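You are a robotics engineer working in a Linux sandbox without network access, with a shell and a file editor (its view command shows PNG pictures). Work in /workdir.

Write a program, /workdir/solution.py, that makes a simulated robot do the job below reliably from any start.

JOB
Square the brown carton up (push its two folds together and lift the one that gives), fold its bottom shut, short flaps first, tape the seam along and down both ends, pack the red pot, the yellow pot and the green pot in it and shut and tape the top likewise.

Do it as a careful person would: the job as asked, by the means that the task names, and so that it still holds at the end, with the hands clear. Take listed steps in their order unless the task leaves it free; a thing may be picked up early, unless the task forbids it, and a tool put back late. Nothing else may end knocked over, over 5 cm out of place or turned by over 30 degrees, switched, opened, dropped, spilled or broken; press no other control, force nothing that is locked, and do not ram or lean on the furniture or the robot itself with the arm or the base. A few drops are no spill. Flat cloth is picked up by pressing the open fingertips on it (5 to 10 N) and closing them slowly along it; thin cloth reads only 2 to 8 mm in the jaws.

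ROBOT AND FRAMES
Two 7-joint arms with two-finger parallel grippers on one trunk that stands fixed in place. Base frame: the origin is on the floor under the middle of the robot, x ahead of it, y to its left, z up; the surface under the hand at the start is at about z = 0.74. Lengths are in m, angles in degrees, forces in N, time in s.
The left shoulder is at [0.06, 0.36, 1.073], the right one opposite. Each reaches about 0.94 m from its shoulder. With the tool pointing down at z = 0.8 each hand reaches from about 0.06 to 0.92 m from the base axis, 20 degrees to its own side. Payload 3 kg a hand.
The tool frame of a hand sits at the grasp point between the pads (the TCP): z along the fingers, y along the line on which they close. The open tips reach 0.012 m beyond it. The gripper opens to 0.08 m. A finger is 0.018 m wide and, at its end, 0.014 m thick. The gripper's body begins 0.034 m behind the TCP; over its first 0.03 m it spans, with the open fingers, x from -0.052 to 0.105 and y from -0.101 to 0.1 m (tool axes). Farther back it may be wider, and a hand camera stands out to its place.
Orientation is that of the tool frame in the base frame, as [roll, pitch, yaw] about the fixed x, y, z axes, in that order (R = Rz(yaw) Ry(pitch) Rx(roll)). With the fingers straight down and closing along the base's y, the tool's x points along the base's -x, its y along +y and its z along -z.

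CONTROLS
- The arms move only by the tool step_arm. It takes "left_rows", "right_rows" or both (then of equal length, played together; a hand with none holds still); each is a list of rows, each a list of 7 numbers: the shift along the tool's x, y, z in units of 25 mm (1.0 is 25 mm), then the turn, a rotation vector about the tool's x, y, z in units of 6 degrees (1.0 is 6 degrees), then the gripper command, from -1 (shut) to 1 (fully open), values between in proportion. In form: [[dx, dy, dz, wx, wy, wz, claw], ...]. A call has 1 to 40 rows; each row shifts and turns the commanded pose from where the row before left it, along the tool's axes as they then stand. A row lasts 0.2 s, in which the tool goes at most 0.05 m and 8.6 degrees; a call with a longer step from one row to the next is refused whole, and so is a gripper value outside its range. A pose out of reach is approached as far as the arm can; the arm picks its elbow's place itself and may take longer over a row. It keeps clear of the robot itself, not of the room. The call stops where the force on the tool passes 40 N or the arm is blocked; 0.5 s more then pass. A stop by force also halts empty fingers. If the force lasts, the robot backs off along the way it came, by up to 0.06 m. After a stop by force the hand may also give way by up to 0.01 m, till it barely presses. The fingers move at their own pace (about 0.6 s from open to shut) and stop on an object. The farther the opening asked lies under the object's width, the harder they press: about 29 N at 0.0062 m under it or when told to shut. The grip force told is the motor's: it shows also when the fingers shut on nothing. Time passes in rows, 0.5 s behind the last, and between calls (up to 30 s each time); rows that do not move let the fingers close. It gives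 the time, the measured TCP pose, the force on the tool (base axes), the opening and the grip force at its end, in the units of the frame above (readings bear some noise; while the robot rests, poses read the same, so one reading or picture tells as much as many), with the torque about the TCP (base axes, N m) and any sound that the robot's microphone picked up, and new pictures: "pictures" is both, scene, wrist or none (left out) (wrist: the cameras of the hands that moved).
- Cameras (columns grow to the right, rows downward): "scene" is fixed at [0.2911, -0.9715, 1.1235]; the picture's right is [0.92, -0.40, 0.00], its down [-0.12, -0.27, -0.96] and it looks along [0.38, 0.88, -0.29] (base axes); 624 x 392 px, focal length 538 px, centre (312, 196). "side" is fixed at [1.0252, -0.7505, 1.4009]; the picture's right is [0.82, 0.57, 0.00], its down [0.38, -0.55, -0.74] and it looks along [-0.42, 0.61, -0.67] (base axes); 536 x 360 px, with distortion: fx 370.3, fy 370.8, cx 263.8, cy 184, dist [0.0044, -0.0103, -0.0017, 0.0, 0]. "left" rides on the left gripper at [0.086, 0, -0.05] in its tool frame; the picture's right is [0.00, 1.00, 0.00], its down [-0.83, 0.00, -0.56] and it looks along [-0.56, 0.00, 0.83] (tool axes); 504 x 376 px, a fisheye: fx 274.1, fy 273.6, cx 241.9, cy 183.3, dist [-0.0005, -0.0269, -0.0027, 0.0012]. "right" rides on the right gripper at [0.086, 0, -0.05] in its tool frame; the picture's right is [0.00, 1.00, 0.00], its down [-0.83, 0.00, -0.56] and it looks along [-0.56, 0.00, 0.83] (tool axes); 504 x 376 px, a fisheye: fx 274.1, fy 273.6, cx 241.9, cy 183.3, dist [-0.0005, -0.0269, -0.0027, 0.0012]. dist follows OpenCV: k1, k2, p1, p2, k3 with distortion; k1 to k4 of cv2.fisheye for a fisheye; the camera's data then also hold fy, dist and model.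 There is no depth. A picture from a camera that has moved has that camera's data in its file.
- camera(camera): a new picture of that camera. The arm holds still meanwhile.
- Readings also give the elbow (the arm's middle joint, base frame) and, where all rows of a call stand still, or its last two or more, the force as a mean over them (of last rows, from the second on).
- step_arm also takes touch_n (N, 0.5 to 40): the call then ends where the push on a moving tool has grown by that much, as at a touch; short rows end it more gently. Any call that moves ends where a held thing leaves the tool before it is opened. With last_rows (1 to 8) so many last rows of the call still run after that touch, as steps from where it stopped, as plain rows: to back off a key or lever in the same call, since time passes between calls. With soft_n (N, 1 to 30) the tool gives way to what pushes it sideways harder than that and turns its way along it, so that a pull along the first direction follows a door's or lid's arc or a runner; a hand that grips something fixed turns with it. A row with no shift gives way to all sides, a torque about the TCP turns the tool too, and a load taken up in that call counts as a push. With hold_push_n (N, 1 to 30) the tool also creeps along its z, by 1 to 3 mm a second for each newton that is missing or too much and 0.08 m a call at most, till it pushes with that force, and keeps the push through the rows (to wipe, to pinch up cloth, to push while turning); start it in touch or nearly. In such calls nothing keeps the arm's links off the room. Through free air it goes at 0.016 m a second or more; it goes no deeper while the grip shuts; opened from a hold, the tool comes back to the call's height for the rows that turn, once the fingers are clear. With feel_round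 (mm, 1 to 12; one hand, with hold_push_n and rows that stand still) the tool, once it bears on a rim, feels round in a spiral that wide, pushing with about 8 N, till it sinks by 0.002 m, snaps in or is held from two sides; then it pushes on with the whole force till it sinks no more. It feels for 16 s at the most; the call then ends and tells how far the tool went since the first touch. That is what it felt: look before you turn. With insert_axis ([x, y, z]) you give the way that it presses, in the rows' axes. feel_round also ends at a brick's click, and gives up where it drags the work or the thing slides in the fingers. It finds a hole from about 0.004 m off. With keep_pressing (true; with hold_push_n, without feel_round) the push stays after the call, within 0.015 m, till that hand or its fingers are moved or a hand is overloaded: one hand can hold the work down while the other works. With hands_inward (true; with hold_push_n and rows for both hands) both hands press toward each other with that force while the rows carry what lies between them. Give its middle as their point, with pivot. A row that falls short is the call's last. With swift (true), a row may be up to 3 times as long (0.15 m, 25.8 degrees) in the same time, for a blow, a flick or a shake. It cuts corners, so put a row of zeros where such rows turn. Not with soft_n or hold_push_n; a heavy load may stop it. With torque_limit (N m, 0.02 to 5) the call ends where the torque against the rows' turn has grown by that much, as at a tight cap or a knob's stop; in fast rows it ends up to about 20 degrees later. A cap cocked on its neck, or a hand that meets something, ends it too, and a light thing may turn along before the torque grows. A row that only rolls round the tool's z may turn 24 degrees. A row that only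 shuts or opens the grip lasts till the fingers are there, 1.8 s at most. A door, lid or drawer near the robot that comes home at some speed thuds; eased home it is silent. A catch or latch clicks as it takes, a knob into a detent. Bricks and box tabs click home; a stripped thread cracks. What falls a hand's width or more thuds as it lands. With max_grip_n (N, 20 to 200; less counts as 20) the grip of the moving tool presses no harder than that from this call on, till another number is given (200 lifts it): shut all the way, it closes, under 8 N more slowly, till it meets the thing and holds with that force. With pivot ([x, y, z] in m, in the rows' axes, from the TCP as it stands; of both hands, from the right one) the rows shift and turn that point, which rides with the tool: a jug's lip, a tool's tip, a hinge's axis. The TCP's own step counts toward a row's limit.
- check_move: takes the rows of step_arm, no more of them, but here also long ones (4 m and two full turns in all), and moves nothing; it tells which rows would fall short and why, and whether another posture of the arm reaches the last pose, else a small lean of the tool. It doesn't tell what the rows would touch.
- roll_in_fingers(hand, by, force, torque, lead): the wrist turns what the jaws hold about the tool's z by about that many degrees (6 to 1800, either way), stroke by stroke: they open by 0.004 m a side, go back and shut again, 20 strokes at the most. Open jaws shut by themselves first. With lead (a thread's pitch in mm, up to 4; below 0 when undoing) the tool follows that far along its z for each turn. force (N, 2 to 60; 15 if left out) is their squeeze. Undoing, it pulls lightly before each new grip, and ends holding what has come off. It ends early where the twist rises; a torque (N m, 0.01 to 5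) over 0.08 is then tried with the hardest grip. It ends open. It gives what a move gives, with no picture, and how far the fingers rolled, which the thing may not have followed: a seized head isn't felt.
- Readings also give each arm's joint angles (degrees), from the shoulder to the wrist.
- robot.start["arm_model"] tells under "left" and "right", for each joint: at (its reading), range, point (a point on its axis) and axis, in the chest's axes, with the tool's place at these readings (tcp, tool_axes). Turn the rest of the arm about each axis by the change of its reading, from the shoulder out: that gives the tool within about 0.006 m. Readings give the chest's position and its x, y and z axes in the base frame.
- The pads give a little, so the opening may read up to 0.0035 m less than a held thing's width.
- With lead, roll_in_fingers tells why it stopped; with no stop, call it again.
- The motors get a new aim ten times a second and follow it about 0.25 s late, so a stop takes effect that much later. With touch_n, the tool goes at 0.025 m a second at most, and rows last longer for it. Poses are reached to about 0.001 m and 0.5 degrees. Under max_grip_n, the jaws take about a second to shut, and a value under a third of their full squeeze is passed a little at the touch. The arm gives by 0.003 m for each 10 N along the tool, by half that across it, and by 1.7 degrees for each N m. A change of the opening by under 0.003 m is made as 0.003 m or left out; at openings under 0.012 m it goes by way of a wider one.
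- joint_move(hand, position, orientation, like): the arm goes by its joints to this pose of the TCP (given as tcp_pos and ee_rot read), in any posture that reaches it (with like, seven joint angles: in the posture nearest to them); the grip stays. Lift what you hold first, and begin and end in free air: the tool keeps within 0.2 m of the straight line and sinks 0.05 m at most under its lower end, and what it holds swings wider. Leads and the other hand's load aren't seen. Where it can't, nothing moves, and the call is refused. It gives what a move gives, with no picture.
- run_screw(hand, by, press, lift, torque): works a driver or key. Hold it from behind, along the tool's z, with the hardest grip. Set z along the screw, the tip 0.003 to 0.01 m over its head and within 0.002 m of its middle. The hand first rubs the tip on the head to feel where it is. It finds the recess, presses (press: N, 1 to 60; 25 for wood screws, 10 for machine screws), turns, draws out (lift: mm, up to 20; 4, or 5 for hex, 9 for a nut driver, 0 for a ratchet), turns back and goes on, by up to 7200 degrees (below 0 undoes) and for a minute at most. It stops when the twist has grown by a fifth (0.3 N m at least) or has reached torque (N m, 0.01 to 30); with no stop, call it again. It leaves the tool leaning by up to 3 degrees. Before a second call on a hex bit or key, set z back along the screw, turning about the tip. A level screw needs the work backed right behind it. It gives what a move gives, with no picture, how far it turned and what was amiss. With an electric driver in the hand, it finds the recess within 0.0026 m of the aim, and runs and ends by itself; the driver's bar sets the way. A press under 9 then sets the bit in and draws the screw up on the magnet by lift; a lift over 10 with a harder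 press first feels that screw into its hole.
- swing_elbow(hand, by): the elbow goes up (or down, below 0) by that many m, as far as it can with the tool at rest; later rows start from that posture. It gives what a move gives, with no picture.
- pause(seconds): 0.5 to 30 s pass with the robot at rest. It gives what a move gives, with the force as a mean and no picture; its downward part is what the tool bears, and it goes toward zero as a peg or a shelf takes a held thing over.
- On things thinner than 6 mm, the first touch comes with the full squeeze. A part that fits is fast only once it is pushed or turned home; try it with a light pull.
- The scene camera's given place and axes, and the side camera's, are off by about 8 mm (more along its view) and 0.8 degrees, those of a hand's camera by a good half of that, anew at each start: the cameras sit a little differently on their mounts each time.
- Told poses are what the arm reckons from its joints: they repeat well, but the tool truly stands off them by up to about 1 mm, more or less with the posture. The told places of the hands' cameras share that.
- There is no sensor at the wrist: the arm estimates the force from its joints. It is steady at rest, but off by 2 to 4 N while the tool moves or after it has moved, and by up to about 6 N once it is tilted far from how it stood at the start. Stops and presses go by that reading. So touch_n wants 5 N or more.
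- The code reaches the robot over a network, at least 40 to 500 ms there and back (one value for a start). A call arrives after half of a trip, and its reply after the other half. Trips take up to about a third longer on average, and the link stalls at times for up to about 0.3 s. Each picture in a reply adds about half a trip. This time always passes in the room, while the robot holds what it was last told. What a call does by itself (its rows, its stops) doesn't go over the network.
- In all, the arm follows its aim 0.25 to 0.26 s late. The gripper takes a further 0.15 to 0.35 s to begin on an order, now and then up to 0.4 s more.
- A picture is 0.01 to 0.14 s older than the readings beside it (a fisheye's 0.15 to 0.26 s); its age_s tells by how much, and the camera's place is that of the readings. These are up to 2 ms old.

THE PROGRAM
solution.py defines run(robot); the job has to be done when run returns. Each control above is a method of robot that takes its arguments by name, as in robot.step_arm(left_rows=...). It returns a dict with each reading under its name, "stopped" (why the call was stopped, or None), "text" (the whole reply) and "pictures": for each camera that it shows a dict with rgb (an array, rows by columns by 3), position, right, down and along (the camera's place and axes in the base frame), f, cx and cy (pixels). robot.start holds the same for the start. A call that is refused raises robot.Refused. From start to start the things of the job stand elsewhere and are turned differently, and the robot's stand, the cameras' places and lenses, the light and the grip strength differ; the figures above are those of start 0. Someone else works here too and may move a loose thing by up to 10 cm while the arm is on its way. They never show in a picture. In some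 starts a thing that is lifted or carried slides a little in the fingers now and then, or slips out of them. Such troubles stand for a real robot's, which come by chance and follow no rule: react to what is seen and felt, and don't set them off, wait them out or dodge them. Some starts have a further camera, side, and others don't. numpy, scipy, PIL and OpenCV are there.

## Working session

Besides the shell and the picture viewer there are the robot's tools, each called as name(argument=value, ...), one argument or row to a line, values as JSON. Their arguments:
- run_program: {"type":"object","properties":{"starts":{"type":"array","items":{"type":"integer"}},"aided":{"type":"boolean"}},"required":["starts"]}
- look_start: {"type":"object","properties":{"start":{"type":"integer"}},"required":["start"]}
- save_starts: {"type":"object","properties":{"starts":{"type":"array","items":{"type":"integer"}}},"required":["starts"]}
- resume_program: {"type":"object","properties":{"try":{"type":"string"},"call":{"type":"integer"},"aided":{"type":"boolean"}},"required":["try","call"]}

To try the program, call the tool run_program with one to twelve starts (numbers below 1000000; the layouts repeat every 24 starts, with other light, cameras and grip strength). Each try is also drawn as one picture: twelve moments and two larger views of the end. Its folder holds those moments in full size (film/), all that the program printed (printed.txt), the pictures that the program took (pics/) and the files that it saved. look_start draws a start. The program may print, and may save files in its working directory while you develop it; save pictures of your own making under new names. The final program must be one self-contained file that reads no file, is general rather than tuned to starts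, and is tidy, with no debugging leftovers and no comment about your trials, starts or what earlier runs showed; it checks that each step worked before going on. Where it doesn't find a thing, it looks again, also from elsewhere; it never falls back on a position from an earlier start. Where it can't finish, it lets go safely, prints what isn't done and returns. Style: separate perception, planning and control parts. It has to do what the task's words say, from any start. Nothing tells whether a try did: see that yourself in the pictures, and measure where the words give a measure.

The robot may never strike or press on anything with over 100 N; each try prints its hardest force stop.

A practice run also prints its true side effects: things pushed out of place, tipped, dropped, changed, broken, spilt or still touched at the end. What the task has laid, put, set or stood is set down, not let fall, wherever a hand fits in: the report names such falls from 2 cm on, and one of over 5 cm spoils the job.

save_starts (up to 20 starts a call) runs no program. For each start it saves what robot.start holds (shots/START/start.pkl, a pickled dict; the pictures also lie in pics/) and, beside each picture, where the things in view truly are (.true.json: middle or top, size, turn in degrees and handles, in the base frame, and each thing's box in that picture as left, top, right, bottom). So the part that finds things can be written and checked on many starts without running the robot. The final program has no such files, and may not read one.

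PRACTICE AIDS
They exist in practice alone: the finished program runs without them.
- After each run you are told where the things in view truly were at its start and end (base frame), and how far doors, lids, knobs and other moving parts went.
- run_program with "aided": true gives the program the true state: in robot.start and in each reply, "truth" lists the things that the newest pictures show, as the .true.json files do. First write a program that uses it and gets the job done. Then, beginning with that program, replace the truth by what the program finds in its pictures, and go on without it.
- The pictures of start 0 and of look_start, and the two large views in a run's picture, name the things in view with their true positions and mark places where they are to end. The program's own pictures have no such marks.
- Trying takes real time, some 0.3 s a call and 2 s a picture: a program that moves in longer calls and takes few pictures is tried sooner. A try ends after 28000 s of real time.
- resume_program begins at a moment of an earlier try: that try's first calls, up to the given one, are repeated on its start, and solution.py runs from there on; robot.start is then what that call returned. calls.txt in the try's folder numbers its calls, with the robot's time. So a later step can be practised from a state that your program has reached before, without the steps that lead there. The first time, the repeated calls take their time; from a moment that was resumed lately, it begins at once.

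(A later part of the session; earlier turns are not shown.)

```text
truly, parts that move: brown carton back bottom flap turns from 90 (shut) to 0 (open) degrees: 0 at the start, -4.6 to 90.3 on the way, 90 at the end; brown carton right bottom flap turns from 90 (shut) to 0 (open) degrees: -0 at the start, -0 to 163.7 on the way, 89.7 at the end; brown carton front bottom flap turns from 90 (shut) to 0 (open) degrees: 0 at the start, -4.4 to 90.4 on the way, 90 at the end; brown carton left bottom flap turns from 90 (shut) to 0 (open) degrees: 0 at the start, 0 to 161.4 on the way, 89.7 at the end; brown carton back wall turns from 90 (shut) to 0 (open) degrees: 178 at the start, 45 to 178 on the way, 90.6 at the end; brown carton right wall turns from 90 (shut) to 0 (open) degrees: 2 at the start, 2 to 135 on the way, 89.4 at the end; brown carton left wall turns from 90 (shut) to 0 (open) degrees: 2 at the start, 2 to 135 on the way, 89.4 at the end; brown carton back top flap turns from 90 (shut) to 0 (open) degrees: 0 at the start, -103.4 to 90.4 on the way, 90.2 at the end
done 478 calls

start 104: the program ran to its end; ended at 721 s after 421 calls; force stops 0; side effects: none; picture: runs/089_start104/film.png
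truly, at the start (base frame, m): brown carton middle [0.72, -0.045, 0.742], turned -90.0 degrees; red pot middle [0.827, 0.257, 0.76], turned 93.0 degrees; brown carton inside top [0.675, -0.045, 0.818], turned -90.0 degrees; yellow pot middle [0.707, 0.276, 0.76], turned -41.0 degrees; green pot middle [0.844, 0.131, 0.76], turned 162.0 degrees; brown carton back wall middle [0.72, -0.195, 0.751], turned to 178.0 degrees (shut 90.0, open 0.0); brown carton back bottom flap middle [0.631, -0.195, 0.751], turned to 0.0 degrees (shut 90.0, open 0.0); brown carton front bottom flap middle [0.631, -0.045, 0.742], turned to 0.0 degrees (shut 90.0, open 0.0); brown carton back top flap middle [0.809, -0.195, 0.751], turned to 0.0 degrees (shut 90.0, open 0.0); brown carton left bottom flap middle [0.635, -0.01, 0.748], turned to 0.0 degrees (shut 90.0, open 0.0); brown carton left wall middle [0.72, -0.01, 0.748], turned to 2.0 degrees (shut 90.0, open 0.0); brown carton front top flap middle [0.809, -0.045, 0.742], turned to 0.0 degrees (shut 90.0, open 0.0); brown carton left top flap middle [0.805, -0.01, 0.748], turned to 0.0 degrees (shut 90.0, open 0.0); red tape gun middle [0.739, -0.456, 0.769], turned 10.0 degrees
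truly, at the end (base frame, m): brown carton middle [0.629, 0.032, 0.792], turned -14.0 degrees; red pot middle [0.605, 0.006, 0.765], turned 96.0 degrees; brown carton inside top [0.611, -0.043, 0.748], turned -14.0 degrees; yellow pot middle [0.583, -0.085, 0.765], turned -39.0 degrees; green pot middle [0.626, -0.047, 0.765], turned 135.0 degrees; brown carton left top flap middle [0.54, -0.025, 0.839], turned to 90.3 degrees (shut 90.0, open 0.0); brown carton front top flap middle [0.62, -0.005, 0.843], turned to 90.3 degrees (shut 90.0, open 0.0); brown carton back top flap middle [0.602, -0.081, 0.843], turned to 90.2 degrees (shut 90.0, open 0.0); brown carton left wall middle [0.503, -0.016, 0.792], turned to 89.6 degrees (shut 90.0, open 0.0); brown carton back wall middle [0.593, -0.118, 0.792], turned to 90.4 degrees (shut 90.0, open 0.0); brown carton right top flap middle [0.683, -0.061, 0.839], turned to 90.4 degrees (shut 90.0, open 0.0); brown carton left bottom flap middle [0.54, -0.025, 0.745], turned to 89.7 degrees (shut 90.0, open 0.0); brown carton front bottom flap middle [0.62, -0.005, 0.742], turned to 90.0 degrees (shut 90.0, open 0.0); brown carton back bottom flap middle [0.602, -0.081, 0.742], turned to 90.0 degrees (shut 90.0, open 0.0)
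truly, parts that move: brown carton back wall turns from 90 (shut) to 0 (open) degrees: 178 at the start, 45 to 178 on the way, 90.4 at the end; brown carton back bottom flap turns from 90 (shut) to 0 (open) degrees: 0 at the start, -4.1 to 90.6 on the way, 90 at the end; brown carton front bottom flap turns from 90 (shut) to 0 (open) degrees: 0 at the start, -4.1 to 90.6 on the way, 90 at the end; brown carton back top flap turns from 90 (shut) to 0 (open) degrees: 0 at the start, -103.3 to 90.4 on the way, 90.2 at the end; brown carton left bottom flap turns from 90 (shut) to 0 (open) degrees: 0 at the start, 0 to 162.3 on the way, 89.7 at the end; brown carton left wall turns from 90 (shut) to 0 (open) degrees: 2 at the start, 2 to 135 on the way, 89.6 at the end; brown carton front top flap turns from 90 (shut) to 0 (open) degrees: 0 at the start, -102.2 to 90.5 on the way, 90.3 at the end; brown carton left top flap turns from 90 (shut) to 0 (open) degrees: 0 at the start, 0 to 159 on the way, 90.3 at the end
done 421 calls

start 107: the program ran to its end; ended at 779 s after 459 calls; force stops 0; side effects: none; picture: runs/089_start107/film.png
truly, at the start (base frame, m): brown carton middle [0.591, -0.124, 0.742], turned -93.0 degrees; red pot middle [0.498, 0.083, 0.76], turned 54.0 degrees; brown carton inside top [0.547, -0.122, 0.818], turned -93.0 degrees; yellow pot middle [0.605, 0.142, 0.76], turned -122.0 degrees; green pot middle [0.732, 0.064, 0.76], turned -72.0 degrees; brown carton back wall middle [0.583, -0.274, 0.751], turned to 178.0 degrees (shut 90.0, open 0.0); brown carton right wall middle [0.581, -0.309, 0.744], turned to 2.0 degrees (shut 90.0, open 0.0); brown carton back bottom flap middle [0.494, -0.269, 0.751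], turned to 0.0 degrees (shut 90.0, open 0.0); brown carton right bottom flap middle [0.496, -0.304, 0.744], turned to -0.0 degrees (shut 90.0, open 0.0); brown carton back top flap middle [0.671, -0.279, 0.751], turned to 0.0 degrees (shut 90.0, open 0.0); brown carton right top flap middle [0.665, -0.314, 0.744], turned to -0.0 degrees (shut 90.0, open 0.0); red tape gun middle [0.629, -0.486, 0.769], turned 31.0 degrees; brown carton front bottom flap middle [0.503, -0.119, 0.742], turned to 0.0 degrees (shut 90.0, open 0.0); brown carton left wall middle [0.593, -0.089, 0.748], turned to 2.0 degrees (shut 90.0, open 0.0); brown carton front top flap middle [0.68, -0.13, 0.742], turned to 0.0 degrees (shut 90.0, open 0.0); brown carton left bottom flap middle [0.509, -0.084, 0.748], turned to 0.0 degrees (shut 90.0, open 0.0)
truly, at the end (base frame, m): brown carton middle [0.607, 0.032, 0.792], turned -15.0 degrees; red pot middle [0.583, 0.007, 0.765], turned 57.0 degrees; brown carton inside top [0.587, -0.042, 0.748], turned -15.0 degrees; yellow pot middle [0.559, -0.084, 0.765], turned -120.0 degrees; green pot middle [0.604, -0.046, 0.765], turned -68.0 degrees; brown carton left top flap middle [0.517, -0.023, 0.839], turned to 90.0 degrees (shut 90.0, open 0.0); brown carton front top flap middle [0.597, -0.005, 0.843], turned to 90.3 degrees (shut 90.0, open 0.0); brown carton back top flap middle [0.578, -0.08, 0.843], turned to 90.2 degrees (shut 90.0, open 0.0); brown carton left wall middle [0.48, -0.013, 0.792], turned to 89.5 degrees (shut 90.0, open 0.0); brown carton back wall middle [0.569, -0.117, 0.792], turned to 90.5 degrees (shut 90.0, open 0.0); brown carton right top flap middle [0.659, -0.062, 0.839], turned to 90.0 degrees (shut 90.0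, open 0.0); brown carton left bottom flap middle [0.517, -0.023, 0.745], turned to 89.7 degrees (shut 90.0, open 0.0); brown carton right wall middle [0.696, -0.072, 0.792], turned to 89.5 degrees (shut 90.0, open 0.0); brown carton front bottom flap middle [0.597, -0.005, 0.742], turned to 90.0 degrees (shut 90.0, open 0.0); brown carton back bottom flap middle [0.578, -0.08, 0.742], turned to 90.0 degrees (shut 90.0, open 0.0)
truly, parts that move: brown carton back wall turns from 90 (shut) to 0 (open) degrees: 178 at the start, 45 to 178 on the way, 90.5 at the end; brown carton right wall turns from 90 (shut) to 0 (open) degrees: 2 at the start, 2 to 135 on the way, 89.5 at the end; brown carton back bottom flap turns from 90 (shut) to 0 (open) degrees: 0 at the start, -5.1 to 90.4 on the way, 90 at the end; brown carton right bottom flap turns from 90 (shut) to 0 (open) degrees: -0 at the start, -0 to 161.1 on the way, 89.7 at the end; brown carton back top flap turns from 90 (shut) to 0 (open) degrees: 0 at the start, -103.3 to 90.4 on the way, 90.2 at the end; brown carton right top flap turns from 90 (shut) to 0 (open) degrees: -0 at the start, -0 to 162.1 on the way, 90 at the end; brown carton front bottom flap turns from 90 (shut) to 0 (open) degrees: 0 at the start, -5 to 90.4 on the way, 90 at the end; brown carton left wall turns from 90 (shut) to 0 (open) degrees: 2 at the start, 2 to 135 on the way, 89.5 at the end
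done 459 calls

start 110: the program ran to its end; ended at 874 s after 444 calls; force stops 0; side effects: none; picture: runs/089_start110/film.png
truly, at the start (base frame, m): brown carton middle [0.669, -0.077, 0.742], turned -87.0 degrees; red pot middle [0.574, 0.103, 0.76], turned -87.0 degrees; brown carton inside top [0.625, -0.079, 0.818], turned -87.0 degrees; yellow pot middle [0.799, 0.314, 0.76], turned 32.0 degrees; green pot middle [0.725, 0.151, 0.76], turned -157.0 degrees; brown carton back bottom flap middle [0.588, -0.231, 0.751], turned to 0.0 degrees (shut 90.0, open 0.0); brown carton front bottom flap middle [0.581, -0.081, 0.742], turned to 0.0 degrees (shut 90.0, open 0.0); brown carton right bottom flap middle [0.593, -0.266, 0.744], turned to -0.0 degrees (shut 90.0, open 0.0); brown carton left bottom flap middle [0.583, -0.046, 0.748], turned to 0.0 degrees (shut 90.0, open 0.0); brown carton back wall middle [0.676, -0.227, 0.751], turned to 178.0 degrees (shut 90.0, open 0.0); brown carton right wall middle [0.678, -0.262, 0.744], turned to 2.0 degrees (shut 90.0, open 0.0); brown carton left wall middle [0.668, -0.042, 0.748], turned to 2.0 degrees (shut 90.0, open 0.0); brown carton back top flap middle [0.765, -0.223, 0.751], turned to 0.0 degrees (shut 90.0, open 0.0); brown carton right top flap middle [0.763, -0.258, 0.744], turned to -0.0 degrees (shut 90.0, open 0.0); brown carton front top flap middle [0.758, -0.073, 0.742], turned to 0.0 degrees (shut 90.0, open 0.0); brown carton left top flap middle [0.753, -0.038, 0.748], turned to 0.0 degrees (shut 90.0, open 0.0)
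truly, at the end (base frame, m): brown carton middle [0.59, 0.017, 0.792], turned -13.0 degrees; brown carton inside top [0.573, -0.058, 0.748], turned -13.0 degrees; yellow pot middle [0.546, -0.1, 0.766], turned 35.0 degrees; green pot middle [0.588, -0.059, 0.765], turned -154.0 degrees; brown carton left top flap middle [0.503, -0.041, 0.839], turned to 90.0 degrees (shut 90.0, open 0.0); brown carton back top flap middle [0.567, -0.096, 0.843], turned to 90.2 degrees (shut 90.0, open 0.0); brown carton front top flap middle [0.582, -0.02, 0.843], turned to 90.3 degrees (shut 90.0, open 0.0); brown carton right top flap middle [0.646, -0.075, 0.839], turned to 90.0 degrees (shut 90.0, open 0.0); brown carton back wall middle [0.558, -0.133, 0.792], turned to 91.2 degrees (shut 90.0, open 0.0); brown carton left wall middle [0.465, -0.033, 0.792], turned to 88.8 degrees (shut 90.0, open 0.0); brown carton left bottom flap middle [0.503, -0.041, 0.745], turned to 89.7 degrees (shut 90.0, open 0.0); brown carton right wall middle [0.683, -0.083, 0.792], turned to 88.8 degrees (shut 90.0, open 0.0); brown carton back bottom flap middle [0.567, -0.096, 0.742], turned to 90.0 degrees (shut 90.0, open 0.0); brown carton front bottom flap middle [0.582, -0.02, 0.742], turned to 90.0 degrees (shut 90.0, open 0.0)
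truly, parts that move: brown carton back bottom flap turns from 90 (shut) to 0 (open) degrees: 0 at the start, -4.2 to 90.4 on the way, 90 at the end; brown carton front bottom flap turns from 90 (shut) to 0 (open) degrees: 0 at the start, -4 to 90.4 on the way, 90 at the end; brown carton right bottom flap turns from 90 (shut) to 0 (open) degrees: -0 at the start, -0 to 162.7 on the way, 89.7 at the end; brown carton left bottom flap turns from 90 (shut) to 0 (open) degrees: 0 at the start, 0 to 161.8 on the way, 89.7 at the end; brown carton back wall turns from 90 (shut) to 0 (open) degrees: 178 at the start, 45 to 178 on the way, 91.2 at the end; brown carton right wall turns from 90 (shut) to 0 (open) degrees: 2 at the start, 2 to 135 on the way, 88.8 at the end; brown carton left wall turns from 90 (shut) to 0 (open) degrees: 2 at the start, 2 to 135 on the way, 88.8 at the end; brown carton back top flap turns from 90 (shut) to 0 (open) degrees: 0 at the start, -103.5 to 90.4 on the way, 90.2 at the end
The red pot has moved.
done 444 calls

start 111: the program ran to its end; ended at 964 s after 494 calls; force stops 0; side effects: none; picture: runs/089_start111/film.png
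truly, at the start (base frame, m): brown carton middle [0.678, -0.224, 0.742], turned -94.0 degrees; red pot middle [0.579, 0.12, 0.76], turned 61.0 degrees; brown carton inside top [0.634, -0.221, 0.818], turned -94.0 degrees; yellow pot middle [0.673, -0.028, 0.76], turned 68.0 degrees; green pot middle [0.666, 0.137, 0.76], turned 19.0 degrees; brown carton back bottom flap middle [0.578, -0.367, 0.751], turned to 0.0 degrees (shut 90.0, open 0.0); brown carton front bottom flap middle [0.59, -0.217, 0.742], turned to 0.0 degrees (shut 90.0, open 0.0); brown carton left bottom flap middle [0.596, -0.182, 0.748], turned to 0.0 degrees (shut 90.0, open 0.0); brown carton right bottom flap middle [0.579, -0.402, 0.744], turned to -0.0 degrees (shut 90.0, open 0.0); brown carton back wall middle [0.667, -0.373, 0.751], turned to 178.0 degrees (shut 90.0, open 0.0); brown carton left wall middle [0.681, -0.189, 0.748], turned to 2.0 degrees (shut 90.0, open 0.0); brown carton right wall middle [0.664, -0.409, 0.744], turned to 2.0 degrees (shut 90.0, open 0.0); brown carton back top flap middle [0.755, -0.38, 0.751], turned to 0.0 degrees (shut 90.0, open 0.0); brown carton front top flap middle [0.767, -0.231, 0.742], turned to 0.0 degrees (shut 90.0, open 0.0); brown carton left top flap middle [0.766, -0.196, 0.748], turned to 0.0 degrees (shut 90.0, open 0.0); brown carton right top flap middle [0.749, -0.415, 0.744], turned to -0.0 degrees (shut 90.0, open 0.0)
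truly, at the end (base frame, m): brown carton middle [0.634, 0.033, 0.792], turned -15.0 degrees; red pot middle [0.609, 0.008, 0.766], turned -175.0 degrees; brown carton inside top [0.614, -0.041, 0.748], turned -15.0 degrees; yellow pot middle [0.587, -0.082, 0.765], turned 114.0 degrees; green pot middle [0.632, -0.045, 0.765], turned 22.0 degrees; brown carton left top flap middle [0.544, -0.022, 0.839], turned to 90.0 degrees (shut 90.0, open 0.0); brown carton front top flap middle [0.624, -0.004, 0.843], turned to 90.3 degrees (shut 90.0, open 0.0); brown carton back top flap middle [0.606, -0.079, 0.843], turned to 90.2 degrees (shut 90.0, open 0.0); brown carton left wall middle [0.507, -0.013, 0.792], turned to 89.2 degrees (shut 90.0, open 0.0); brown carton back wall middle [0.596, -0.116, 0.792], turned to 90.8 degrees (shut 90.0, open 0.0); brown carton right top flap middle [0.686, -0.061, 0.839], turned to 90.0 degrees (shut 90.0, open 0.0); brown carton left bottom flap middle [0.544, -0.022, 0.745], turned to 89.7 degrees (shut 90.0, open 0.0); brown carton front bottom flap middle [0.624, -0.004, 0.742], turned to 90.0 degrees (shut 90.0, open 0.0); brown carton right wall middle [0.723, -0.071, 0.792], turned to 89.2 degrees (shut 90.0, open 0.0); brown carton back bottom flap middle [0.606, -0.079, 0.742], turned to 90.0 degrees (shut 90.0, open 0.0)
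truly, parts that move: brown carton back bottom flap turns from 90 (shut) to 0 (open) degrees: 0 at the start, -5.2 to 90.4 on the way, 90 at the end; brown carton front bottom flap turns from 90 (shut) to 0 (open) degrees: 0 at the start, -4.8 to 90.4 on the way, 90 at the end; brown carton left bottom flap turns from 90 (shut) to 0 (open) degrees: 0 at the start, 0 to 160.8 on the way, 89.7 at the end; brown carton right bottom flap turns from 90 (shut) to 0 (open) degrees: -0 at the start, -0 to 163.2 on the way, 89.7 at the end; brown carton back wall turns from 90 (shut) to 0 (open) degrees: 178 at the start, 45 to 178 on the way, 90.8 at the end; brown carton left wall turns from 90 (shut) to 0 (open) degrees: 2 at the start, 2 to 135 on the way, 89.2 at the end; brown carton right wall turns from 90 (shut) to 0 (open) degrees: 2 at the start, 2 to 135 on the way, 89.2 at the end; brown carton back top flap turns from 90 (shut) to 0 (open) degrees: 0 at the start, -103 to 90.4 on the way, 90.2 at the end
The red pot has moved.
done 492 calls

start 114: the program ran to its end; ended at 773 s after 459 calls; force stops 0; side effects: none; picture: runs/089_start114/film.png
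truly, at the start (base frame, m): brown carton middle [0.709, -0.12, 0.742], turned -89.0 degrees; red pot middle [0.534, -0.024, 0.76], turned -10.0 degrees; brown carton inside top [0.665, -0.121, 0.818], turned -89.0 degrees; yellow pot middle [0.58, 0.102, 0.76], turned 163.0 degrees; green pot middle [0.693, 0.049, 0.76], turned -110.0 degrees; brown carton back bottom flap middle [0.623, -0.272, 0.751], turned to 0.0 degrees (shut 90.0, open 0.0); brown carton right bottom flap middle [0.628, -0.307, 0.744], turned to -0.0 degrees (shut 90.0, open 0.0); brown carton front bottom flap middle [0.62, -0.122, 0.742], turned to 0.0 degrees (shut 90.0, open 0.0); brown carton left bottom flap middle [0.624, -0.087, 0.748], turned to 0.0 degrees (shut 90.0, open 0.0); brown carton back wall middle [0.712, -0.27, 0.751], turned to 178.0 degrees (shut 90.0, open 0.0); brown carton right wall middle [0.713, -0.305, 0.744], turned to 2.0 degrees (shut 90.0, open 0.0); brown carton left wall middle [0.709, -0.085, 0.748], turned to 2.0 degrees (shut 90.0, open 0.0); brown carton back top flap middle [0.801, -0.268, 0.751], turned to 0.0 degrees (shut 90.0, open 0.0); red tape gun middle [0.685, -0.516, 0.769], turned 14.0 degrees; brown carton front top flap middle [0.798, -0.118, 0.742], turned to 0.0 degrees (shut 90.0, open 0.0); brown carton left top flap middle [0.793, -0.083, 0.748], turned to 0.0 degrees (shut 90.0, open 0.0)
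truly, at the end (base frame, m): brown carton middle [0.616, 0.028, 0.792], turned -17.0 degrees; red pot middle [0.591, 0.006, 0.765], turned -9.0 degrees; brown carton inside top [0.594, -0.045, 0.748], turned -17.0 degrees; yellow pot middle [0.565, -0.084, 0.765], turned 164.0 degrees; green pot middle [0.61, -0.049, 0.765], turned -106.0 degrees; brown carton left top flap middle [0.524, -0.024, 0.839], turned to 90.0 degrees (shut 90.0, open 0.0); brown carton front top flap middle [0.605, -0.008, 0.843], turned to 90.3 degrees (shut 90.0, open 0.0); brown carton back top flap middle [0.583, -0.082, 0.843], turned to 90.2 degrees (shut 90.0, open 0.0); brown carton left wall middle [0.487, -0.013, 0.792], turned to 89.9 degrees (shut 90.0, open 0.0); brown carton back wall middle [0.572, -0.119, 0.792], turned to 90.1 degrees (shut 90.0, open 0.0); brown carton right top flap middle [0.665, -0.066, 0.839], turned to 90.0 degrees (shut 90.0, open 0.0); brown carton left bottom flap middle [0.524, -0.024, 0.745], turned to 89.7 degrees (shut 90.0, open 0.0); brown carton right wall middle [0.702, -0.077, 0.792], turned to 89.9 degrees (shut 90.0, open 0.0); brown carton front bottom flap middle [0.605, -0.008, 0.742], turned to 90.0 degrees (shut 90.0, open 0.0); brown carton back bottom flap middle [0.583, -0.082, 0.742], turned to 90.0 degrees (shut 90.0, open 0.0)
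truly, parts that move: brown carton back bottom flap turns from 90 (shut) to 0 (open) degrees: 0 at the start, -4.3 to 90.4 on the way, 90 at the end; brown carton right bottom flap turns from 90 (shut) to 0 (open) degrees: -0 at the start, -0 to 161.7 on the way, 89.7 at the end; brown carton front bottom flap turns from 90 (shut) to 0 (open) degrees: 0 at the start, -4.1 to 90.4 on the way, 90 at the end; brown carton left bottom flap turns from 90 (shut) to 0 (open) degrees: 0 at the start, 0 to 161.9 on the way, 89.7 at the end; brown carton back wall turns from 90 (shut) to 0 (open) degrees: 178 at the start, 45 to 178 on the way, 90.1 at the end; brown carton right wall turns from 90 (shut) to 0 (open) degrees: 2 at the start, 2 to 135 on the way, 89.9 at the end; brown carton left wall turns from 90 (shut) to 0 (open) degrees: 2 at the start, 2 to 135 on the way, 89.9 at the end; brown carton back top flap turns from 90 (shut) to 0 (open) degrees: 0 at the start, -102.9 to 90.4 on the way, 90.2 at the end
done 459 calls

start 115: the program ran to its end; ended at 852 s after 540 calls; force stops 0; side effects: none; picture: runs/089_start115/film.png
truly, at the start (base frame, m): brown carton middle [0.761, -0.149, 0.742], turned -86.0 degrees; red pot middle [0.63, 0.024, 0.76], turned 41.0 degrees; brown carton inside top [0.716, -0.152, 0.818], turned -86.0 degrees; yellow pot middle [0.799, 0.104, 0.76], turned -142.0 degrees; green pot middle [0.728, 0.207, 0.76], turned -45.0 degrees; brown carton back bottom flap middle [0.682, -0.305, 0.751], turned to 0.0 degrees (shut 90.0, open 0.0); brown carton front bottom flap middle [0.672, -0.155, 0.742], turned to 0.0 degrees (shut 90.0, open 0.0); brown carton left bottom flap middle [0.674, -0.12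, 0.748], turned to 0.0 degrees (shut 90.0, open 0.0); brown carton right bottom flap middle [0.688, -0.339, 0.744], turned to -0.0 degrees (shut 90.0, open 0.0); brown carton back wall middle [0.77, -0.299, 0.751], turned to 178.0 degrees (shut 90.0, open 0.0); brown carton left wall middle [0.758, -0.114, 0.748], turned to 2.0 degrees (shut 90.0, open 0.0); brown carton right wall middle [0.773, -0.334, 0.744], turned to 2.0 degrees (shut 90.0, open 0.0); brown carton back top flap middle [0.859, -0.293, 0.751], turned to 0.0 degrees (shut 90.0, open 0.0); brown carton front top flap middle [0.849, -0.143, 0.742], turned to 0.0 degrees (shut 90.0, open 0.0); brown carton left top flap middle [0.843, -0.109, 0.748], turned to 0.0 degrees (shut 90.0, open 0.0); red tape gun middle [0.785, -0.48, 0.769], turned 17.0 degrees
truly, at the end (base frame, m): brown carton middle [0.623, 0.031, 0.792], turned -11.0 degrees; red pot middle [0.6, 0.005, 0.766], turned 72.0 degrees; brown carton inside top [0.609, -0.045, 0.748], turned -11.0 degrees; yellow pot middle [0.58, -0.086, 0.766], turned 143.0 degrees; green pot middle [0.621, -0.047, 0.765], turned -54.0 degrees; brown carton left top flap middle [0.537, -0.031, 0.839], turned to 90.0 degrees (shut 90.0, open 0.0); brown carton front top flap middle [0.616, -0.007, 0.843], turned to 90.3 degrees (shut 90.0, open 0.0); brown carton back top flap middle [0.602, -0.083, 0.843], turned to 90.2 degrees (shut 90.0, open 0.0); brown carton back wall middle [0.595, -0.121, 0.792], turned to 90.3 degrees (shut 90.0, open 0.0); brown carton left wall middle [0.499, -0.024, 0.792], turned to 89.7 degrees (shut 90.0, open 0.0); brown carton right top flap middle [0.682, -0.059, 0.839], turned to 90.0 degrees (shut 90.0, open 0.0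); brown carton left bottom flap middle [0.537, -0.031, 0.745], turned to 89.7 degrees (shut 90.0, open 0.0); brown carton front bottom flap middle [0.616, -0.007, 0.742], turned to 90.0 degrees (shut 90.0, open 0.0); brown carton back bottom flap middle [0.602, -0.083, 0.742], turned to 90.0 degrees (shut 90.0, open 0.0)
truly, parts that move: brown carton back bottom flap turns from 90 (shut) to 0 (open) degrees: 0 at the start, -3.6 to 90.4 on the way, 90 at the end; brown carton front bottom flap turns from 90 (shut) to 0 (open) degrees: 0 at the start, -3.8 to 90.4 on the way, 90 at the end; brown carton left bottom flap turns from 90 (shut) to 0 (open) degrees: 0 at the start, 0 to 159.3 on the way, 89.7 at the end; brown carton right bottom flap turns from 90 (shut) to 0 (open) degrees: -0 at the start, -0 to 164.5 on the way, 89.7 at the end; brown carton back wall turns from 90 (shut) to 0 (open) degrees: 178 at the start, 45 to 178 on the way, 90.3 at the end; brown carton left wall turns from 90 (shut) to 0 (open) degrees: 2 at the start, 2 to 135 on the way, 89.7 at the end; brown carton right wall turns from 90 (shut) to 0 (open) degrees: 2 at the start, 2 to 135 on the way, 89.7 at the end; brown carton back top flap turns from 90 (shut) to 0 (open) degrees: 0 at the start, -103.2 to 90.4 on the way, 90.2 at the end
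The green pot has moved.
A move was cut short: stopped (right hand): the held thing left the tool; the commanded po
done 539 calls

start 116: the program ran to its end; ended at 940 s after 464 calls; force stops 0; side effects: none; picture: runs/089_start116/film.png
truly, at the start (base frame, m): brown carton middle [0.575, -0.123, 0.742], turned -95.0 degrees; red pot middle [0.797, 0.059, 0.76], turned -40.0 degrees; brown carton inside top [0.53, -0.119, 0.818], turned -95.0 degrees; yellow pot middle [0.685, 0.084, 0.76], turned 62.0 degrees; green pot middle [0.716, 0.256, 0.76], turned 83.0 degrees; brown carton back wall middle [0.563, -0.272, 0.751], turned to 178.0 degrees (shut 90.0, open 0.0); brown carton back bottom flap middle [0.474, -0.265, 0.751], turned to 0.0 degrees (shut 90.0, open 0.0); brown carton back top flap middle [0.651, -0.279, 0.751], turned to 0.0 degrees (shut 90.0, open 0.0); brown carton front bottom flap middle [0.486, -0.116, 0.742], turned to 0.0 degrees (shut 90.0, open 0.0); brown carton left wall middle [0.577, -0.088, 0.748], turned to 2.0 degrees (shut 90.0, open 0.0); brown carton front top flap middle [0.663, -0.13, 0.742], turned to 0.0 degrees (shut 90.0, open 0.0); red tape gun middle [0.692, -0.467, 0.769], turned 13.0 degrees; brown carton left bottom flap middle [0.493, -0.081, 0.748], turned to 0.0 degrees (shut 90.0, open 0.0); brown carton left top flap middle [0.662, -0.095, 0.748], turned to 0.0 degrees (shut 90.0, open 0.0)
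truly, at the end (base frame, m): brown carton middle [0.607, 0.029, 0.792], turned -14.0 degrees; red pot middle [0.584, 0.003, 0.765], turned -36.0 degrees; brown carton inside top [0.589, -0.046, 0.748], turned -14.0 degrees; yellow pot middle [0.565, -0.088, 0.765], turned 65.0 degrees; green pot middle [0.606, -0.049, 0.765], turned 86.0 degrees; brown carton left top flap middle [0.52, -0.028, 0.839], turned to 90.0 degrees (shut 90.0, open 0.0); brown carton front top flap middle [0.598, -0.008, 0.843], turned to 90.3 degrees (shut 90.0, open 0.0); brown carton back top flap middle [0.584, -0.084, 0.843], turned to 90.2 degrees (shut 90.0, open 0.0); brown carton left wall middle [0.482, -0.02, 0.792], turned to 88.7 degrees (shut 90.0, open 0.0); brown carton back wall middle [0.575, -0.121, 0.792], turned to 91.3 degrees (shut 90.0, open 0.0); brown carton right top flap middle [0.662, -0.064, 0.839], turned to 90.2 degrees (shut 90.0, open 0.0); brown carton left bottom flap middle [0.52, -0.028, 0.745], turned to 89.7 degrees (shut 90.0, open 0.0); brown carton front bottom flap middle [0.598, -0.008, 0.742], turned to 90.0 degrees (shut 90.0, open 0.0); brown carton back bottom flap middle [0.584, -0.084, 0.742], turned to 90.0 degrees (shut 90.0, open 0.0)
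truly, parts that move: brown carton back wall turns from 90 (shut) to 0 (open) degrees: 178 at the start, 45 to 178 on the way, 91.3 at the end; brown carton back bottom flap turns from 90 (shut) to 0 (open) degrees: 0 at the start, -4.8 to 90.4 on the way, 90 at the end; brown carton back top flap turns from 90 (shut) to 0 (open) degrees: 0 at the start, -103.5 to 90.4 on the way, 90.2 at the end; brown carton front bottom flap turns from 90 (shut) to 0 (open) degrees: 0 at the start, -5 to 90.4 on the way, 90 at the end; brown carton left wall turns from 90 (shut) to 0 (open) degrees: 2 at the start, 2 to 135 on the way, 88.7 at the end; brown carton front top flap turns from 90 (shut) to 0 (open) degrees: 0 at the start, -102.1 to 90.4 on the way, 90.3 at the end; brown carton left bottom flap turns from 90 (shut) to 0 (open) degrees: 0 at the start, 0 to 161.1 on the way, 89.7 at the end; brown carton left top flap turns from 90 (shut) to 0 (open) degrees: 0 at the start, 0 to 161.4 on the way, 90 at the end
done 464 calls

start 117: the program ran to its end; ended at 841 s after 451 calls; force stops 0; side effects: none; picture: runs/089_start117/film.png
truly, at the start (base frame, m): brown carton middle [0.669, -0.215, 0.742], turned -115.0 degrees; red pot middle [0.812, 0.178, 0.76], turned 33.0 degrees; brown carton inside top [0.629, -0.196, 0.818], turned -115.0 degrees; yellow pot middle [0.673, 0.201, 0.76], turned -6.0 degrees; green pot middle [0.765, 0.04, 0.76], turned 2.0 degrees; brown carton front bottom flap middle [0.589, -0.177, 0.742], turned to 0.0 degrees (shut 90.0, open 0.0); brown carton left bottom flap middle [0.608, -0.147, 0.748], turned to 0.0 degrees (shut 90.0, open 0.0); brown carton left wall middle [0.684, -0.183, 0.748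], turned to 2.0 degrees (shut 90.0, open 0.0); brown carton back bottom flap middle [0.525, -0.312, 0.751], turned to 0.0 degrees (shut 90.0, open 0.0); brown carton back wall middle [0.605, -0.35, 0.751], turned to 178.0 degrees (shut 90.0, open 0.0); brown carton right bottom flap middle [0.513, -0.345, 0.744], turned to -0.0 degrees (shut 90.0, open 0.0); brown carton right wall middle [0.59, -0.382, 0.744], turned to 2.0 degrees (shut 90.0, open 0.0); brown carton left top flap middle [0.761, -0.22, 0.748], turned to 0.0 degrees (shut 90.0, open 0.0); brown carton front top flap middle [0.749, -0.253, 0.742], turned to 0.0 degrees (shut 90.0, open 0.0); brown carton back top flap middle [0.685, -0.388, 0.751], turned to 0.0 degrees (shut 90.0, open 0.0); brown carton right top flap middle [0.666, -0.418, 0.744], turned to -0.0 degrees (shut 90.0, open 0.0)
truly, at the end (base frame, m): brown carton middle [0.635, 0.03, 0.792], turned -15.0 degrees; brown carton inside top [0.615, -0.044, 0.748], turned -15.0 degrees; yellow pot middle [0.586, -0.085, 0.766], turned -4.0 degrees; green pot middle [0.63, -0.048, 0.765], turned 4.0 degrees; brown carton left top flap middle [0.545, -0.025, 0.839], turned to 90.0 degrees (shut 90.0, open 0.0); brown carton front top flap middle [0.625, -0.007, 0.843], turned to 90.3 degrees (shut 90.0, open 0.0); brown carton back top flap middle [0.606, -0.082, 0.843], turned to 90.2 degrees (shut 90.0, open 0.0); brown carton left wall middle [0.508, -0.015, 0.792], turned to 89.6 degrees (shut 90.0, open 0.0); brown carton back wall middle [0.596, -0.118, 0.792], turned to 90.4 degrees (shut 90.0, open 0.0); brown carton right top flap middle [0.687, -0.064, 0.839], turned to 90.2 degrees (shut 90.0, open 0.0); brown carton left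 bottom flap middle [0.545, -0.025, 0.745], turned to 89.7 degrees (shut 90.0, open 0.0); brown carton right wall middle [0.724, -0.074, 0.792], turned to 89.6 degrees (shut 90.0, open 0.0); brown carton front bottom flap middle [0.625, -0.007, 0.742], turned to 90.0 degrees (shut 90.0, open 0.0); brown carton back bottom flap middle [0.606, -0.082, 0.742], turned to 90.0 degrees (shut 90.0, open 0.0)
truly, parts that move: brown carton front bottom flap turns from 90 (shut) to 0 (open) degrees: 0 at the start, -4.4 to 90.4 on the way, 90 at the end; brown carton left bottom flap turns from 90 (shut) to 0 (open) degrees: 0 at the start, 0 to 162 on the way, 89.7 at the end; brown carton left wall turns from 90 (shut) to 0 (open) degrees: 2 at the start, 2 to 135 on the way, 89.6 at the end; brown carton back bottom flap turns from 90 (shut) to 0 (open) degrees: 0 at the start, -4.5 to 90.4 on the way, 90 at the end; brown carton back wall turns from 90 (shut) to 0 (open) degrees: 178 at the start, 45 to 178 on the way, 90.4 at the end; brown carton right bottom flap turns from 90 (shut) to 0 (open) degrees: -0 at the start, -0 to 161.2 on the way, 89.7 at the end; brown carton right wall turns from 90 (shut) to 0 (open) degrees: 2 at the start, 2 to 135 on the way, 89.6 at the end; brown carton left top flap turns from 90 (shut) to 0 (open) degrees: 0 at the start, 0 to 159.7 on the way, 90 at the end
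done 451 calls

start 119: the program ran to its end; ended at 812 s after 489 calls; force stops 0; side effects: none; picture: runs/089_start119/film.png
truly, at the start (base frame, m): brown carton middle [0.664, -0.168, 0.742], turned -115.0 degrees; red pot middle [0.663, 0.096, 0.76], turned 27.0 degrees; brown carton inside top [0.624, -0.15, 0.818], turned -115.0 degrees; yellow pot middle [0.528, 0.113, 0.76], turned 0.0 degrees; green pot middle [0.705, 0.008, 0.76], turned -13.0 degrees; brown carton back bottom flap middle [0.52, -0.267, 0.751], turned to 0.0 degrees (shut 90.0, open 0.0); brown carton back wall middle [0.601, -0.304, 0.751], turned to 178.0 degrees (shut 90.0, open 0.0); brown carton right bottom flap middle [0.509, -0.3, 0.744], turned to -0.0 degrees (shut 90.0, open 0.0); brown carton right wall middle [0.586, -0.336, 0.744], turned to 2.0 degrees (shut 90.0, open 0.0); brown carton back top flap middle [0.681, -0.342, 0.751], turned to 0.0 degrees (shut 90.0, open 0.0); brown carton front bottom flap middle [0.584, -0.131, 0.742], turned to 0.0 degrees (shut 90.0, open 0.0); brown carton right top flap middle [0.663, -0.372, 0.744], turned to -0.0 degrees (shut 90.0, open 0.0); brown carton left bottom flap middle [0.602, -0.101, 0.748], turned to 0.0 degrees (shut 90.0, open 0.0); brown carton left wall middle [0.679, -0.137, 0.748], turned to 2.0 degrees (shut 90.0, open 0.0); brown carton front top flap middle [0.745, -0.206, 0.742], turned to 0.0 degrees (shut 90.0, open 0.0); brown carton left top flap middle [0.756, -0.173, 0.748], turned to 0.0 degrees (shut 90.0, open 0.0)
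truly, at the end (base frame, m): brown carton middle [0.642, 0.026, 0.792], turned -16.0 degrees; red pot middle [0.618, 0.001, 0.765], turned -60.0 degrees; brown carton inside top [0.62, -0.048, 0.748], turned -16.0 degrees; yellow pot middle [0.592, -0.088, 0.765], turned 1.0 degrees; green pot middle [0.637, -0.053, 0.765], turned -11.0 degrees; brown carton left top flap middle [0.55, -0.027, 0.839], turned to 90.0 degrees (shut 90.0, open 0.0); brown carton front top flap middle [0.631, -0.011, 0.843], turned to 90.3 degrees (shut 90.0, open 0.0); brown carton back top flap middle [0.61, -0.085, 0.843], turned to 90.2 degrees (shut 90.0, open 0.0); brown carton left wall middle [0.513, -0.017, 0.792], turned to 89.7 degrees (shut 90.0, open 0.0); brown carton back wall middle [0.599, -0.122, 0.792], turned to 90.3 degrees (shut 90.0, open 0.0); brown carton right top flap middle [0.691, -0.069, 0.839], turned to 90.0 degrees (shut 90.0, open 0.0); brown carton left bottom flap middle [0.55, -0.027, 0.745], turned to 89.7 degrees (shut 90.0, open 0.0); brown carton right wall middle [0.728, -0.079, 0.792], turned to 89.7 degrees (shut 90.0, open 0.0); brown carton front bottom flap middle [0.631, -0.011, 0.742], turned to 90.0 degrees (shut 90.0, open 0.0); brown carton back bottom flap middle [0.61, -0.085, 0.742], turned to 90.0 degrees (shut 90.0, open 0.0)
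truly, parts that move: brown carton back bottom flap turns from 90 (shut) to 0 (open) degrees: 0 at the start, -4 to 90.4 on the way, 90 at the end; brown carton back wall turns from 90 (shut) to 0 (open) degrees: 178 at the start, 45 to 178 on the way, 90.3 at the end; brown carton right bottom flap turns from 90 (shut) to 0 (open) degrees: -0 at the start, -0 to 161.7 on the way, 89.7 at the end; brown carton right wall turns from 90 (shut) to 0 (open) degrees: 2 at the start, 2 to 135 on the way, 89.7 at the end; brown carton back top flap turns from 90 (shut) to 0 (open) degrees: 0 at the start, -102.6 to 90.3 on the way, 90.2 at the end; brown carton front bottom flap turns from 90 (shut) to 0 (open) degrees: 0 at the start, -3.9 to 90.4 on the way, 90 at the end; brown carton right top flap turns from 90 (shut) to 0 (open) degrees: -0 at the start, -0 to 161.3 on the way, 90 at the end; brown carton left bottom flap turns from 90 (shut) to 0 (open) degrees: 0 at the start, 0 to 161.9 on the way, 89.7 at the end
The red pot has moved.
done 489 calls
```

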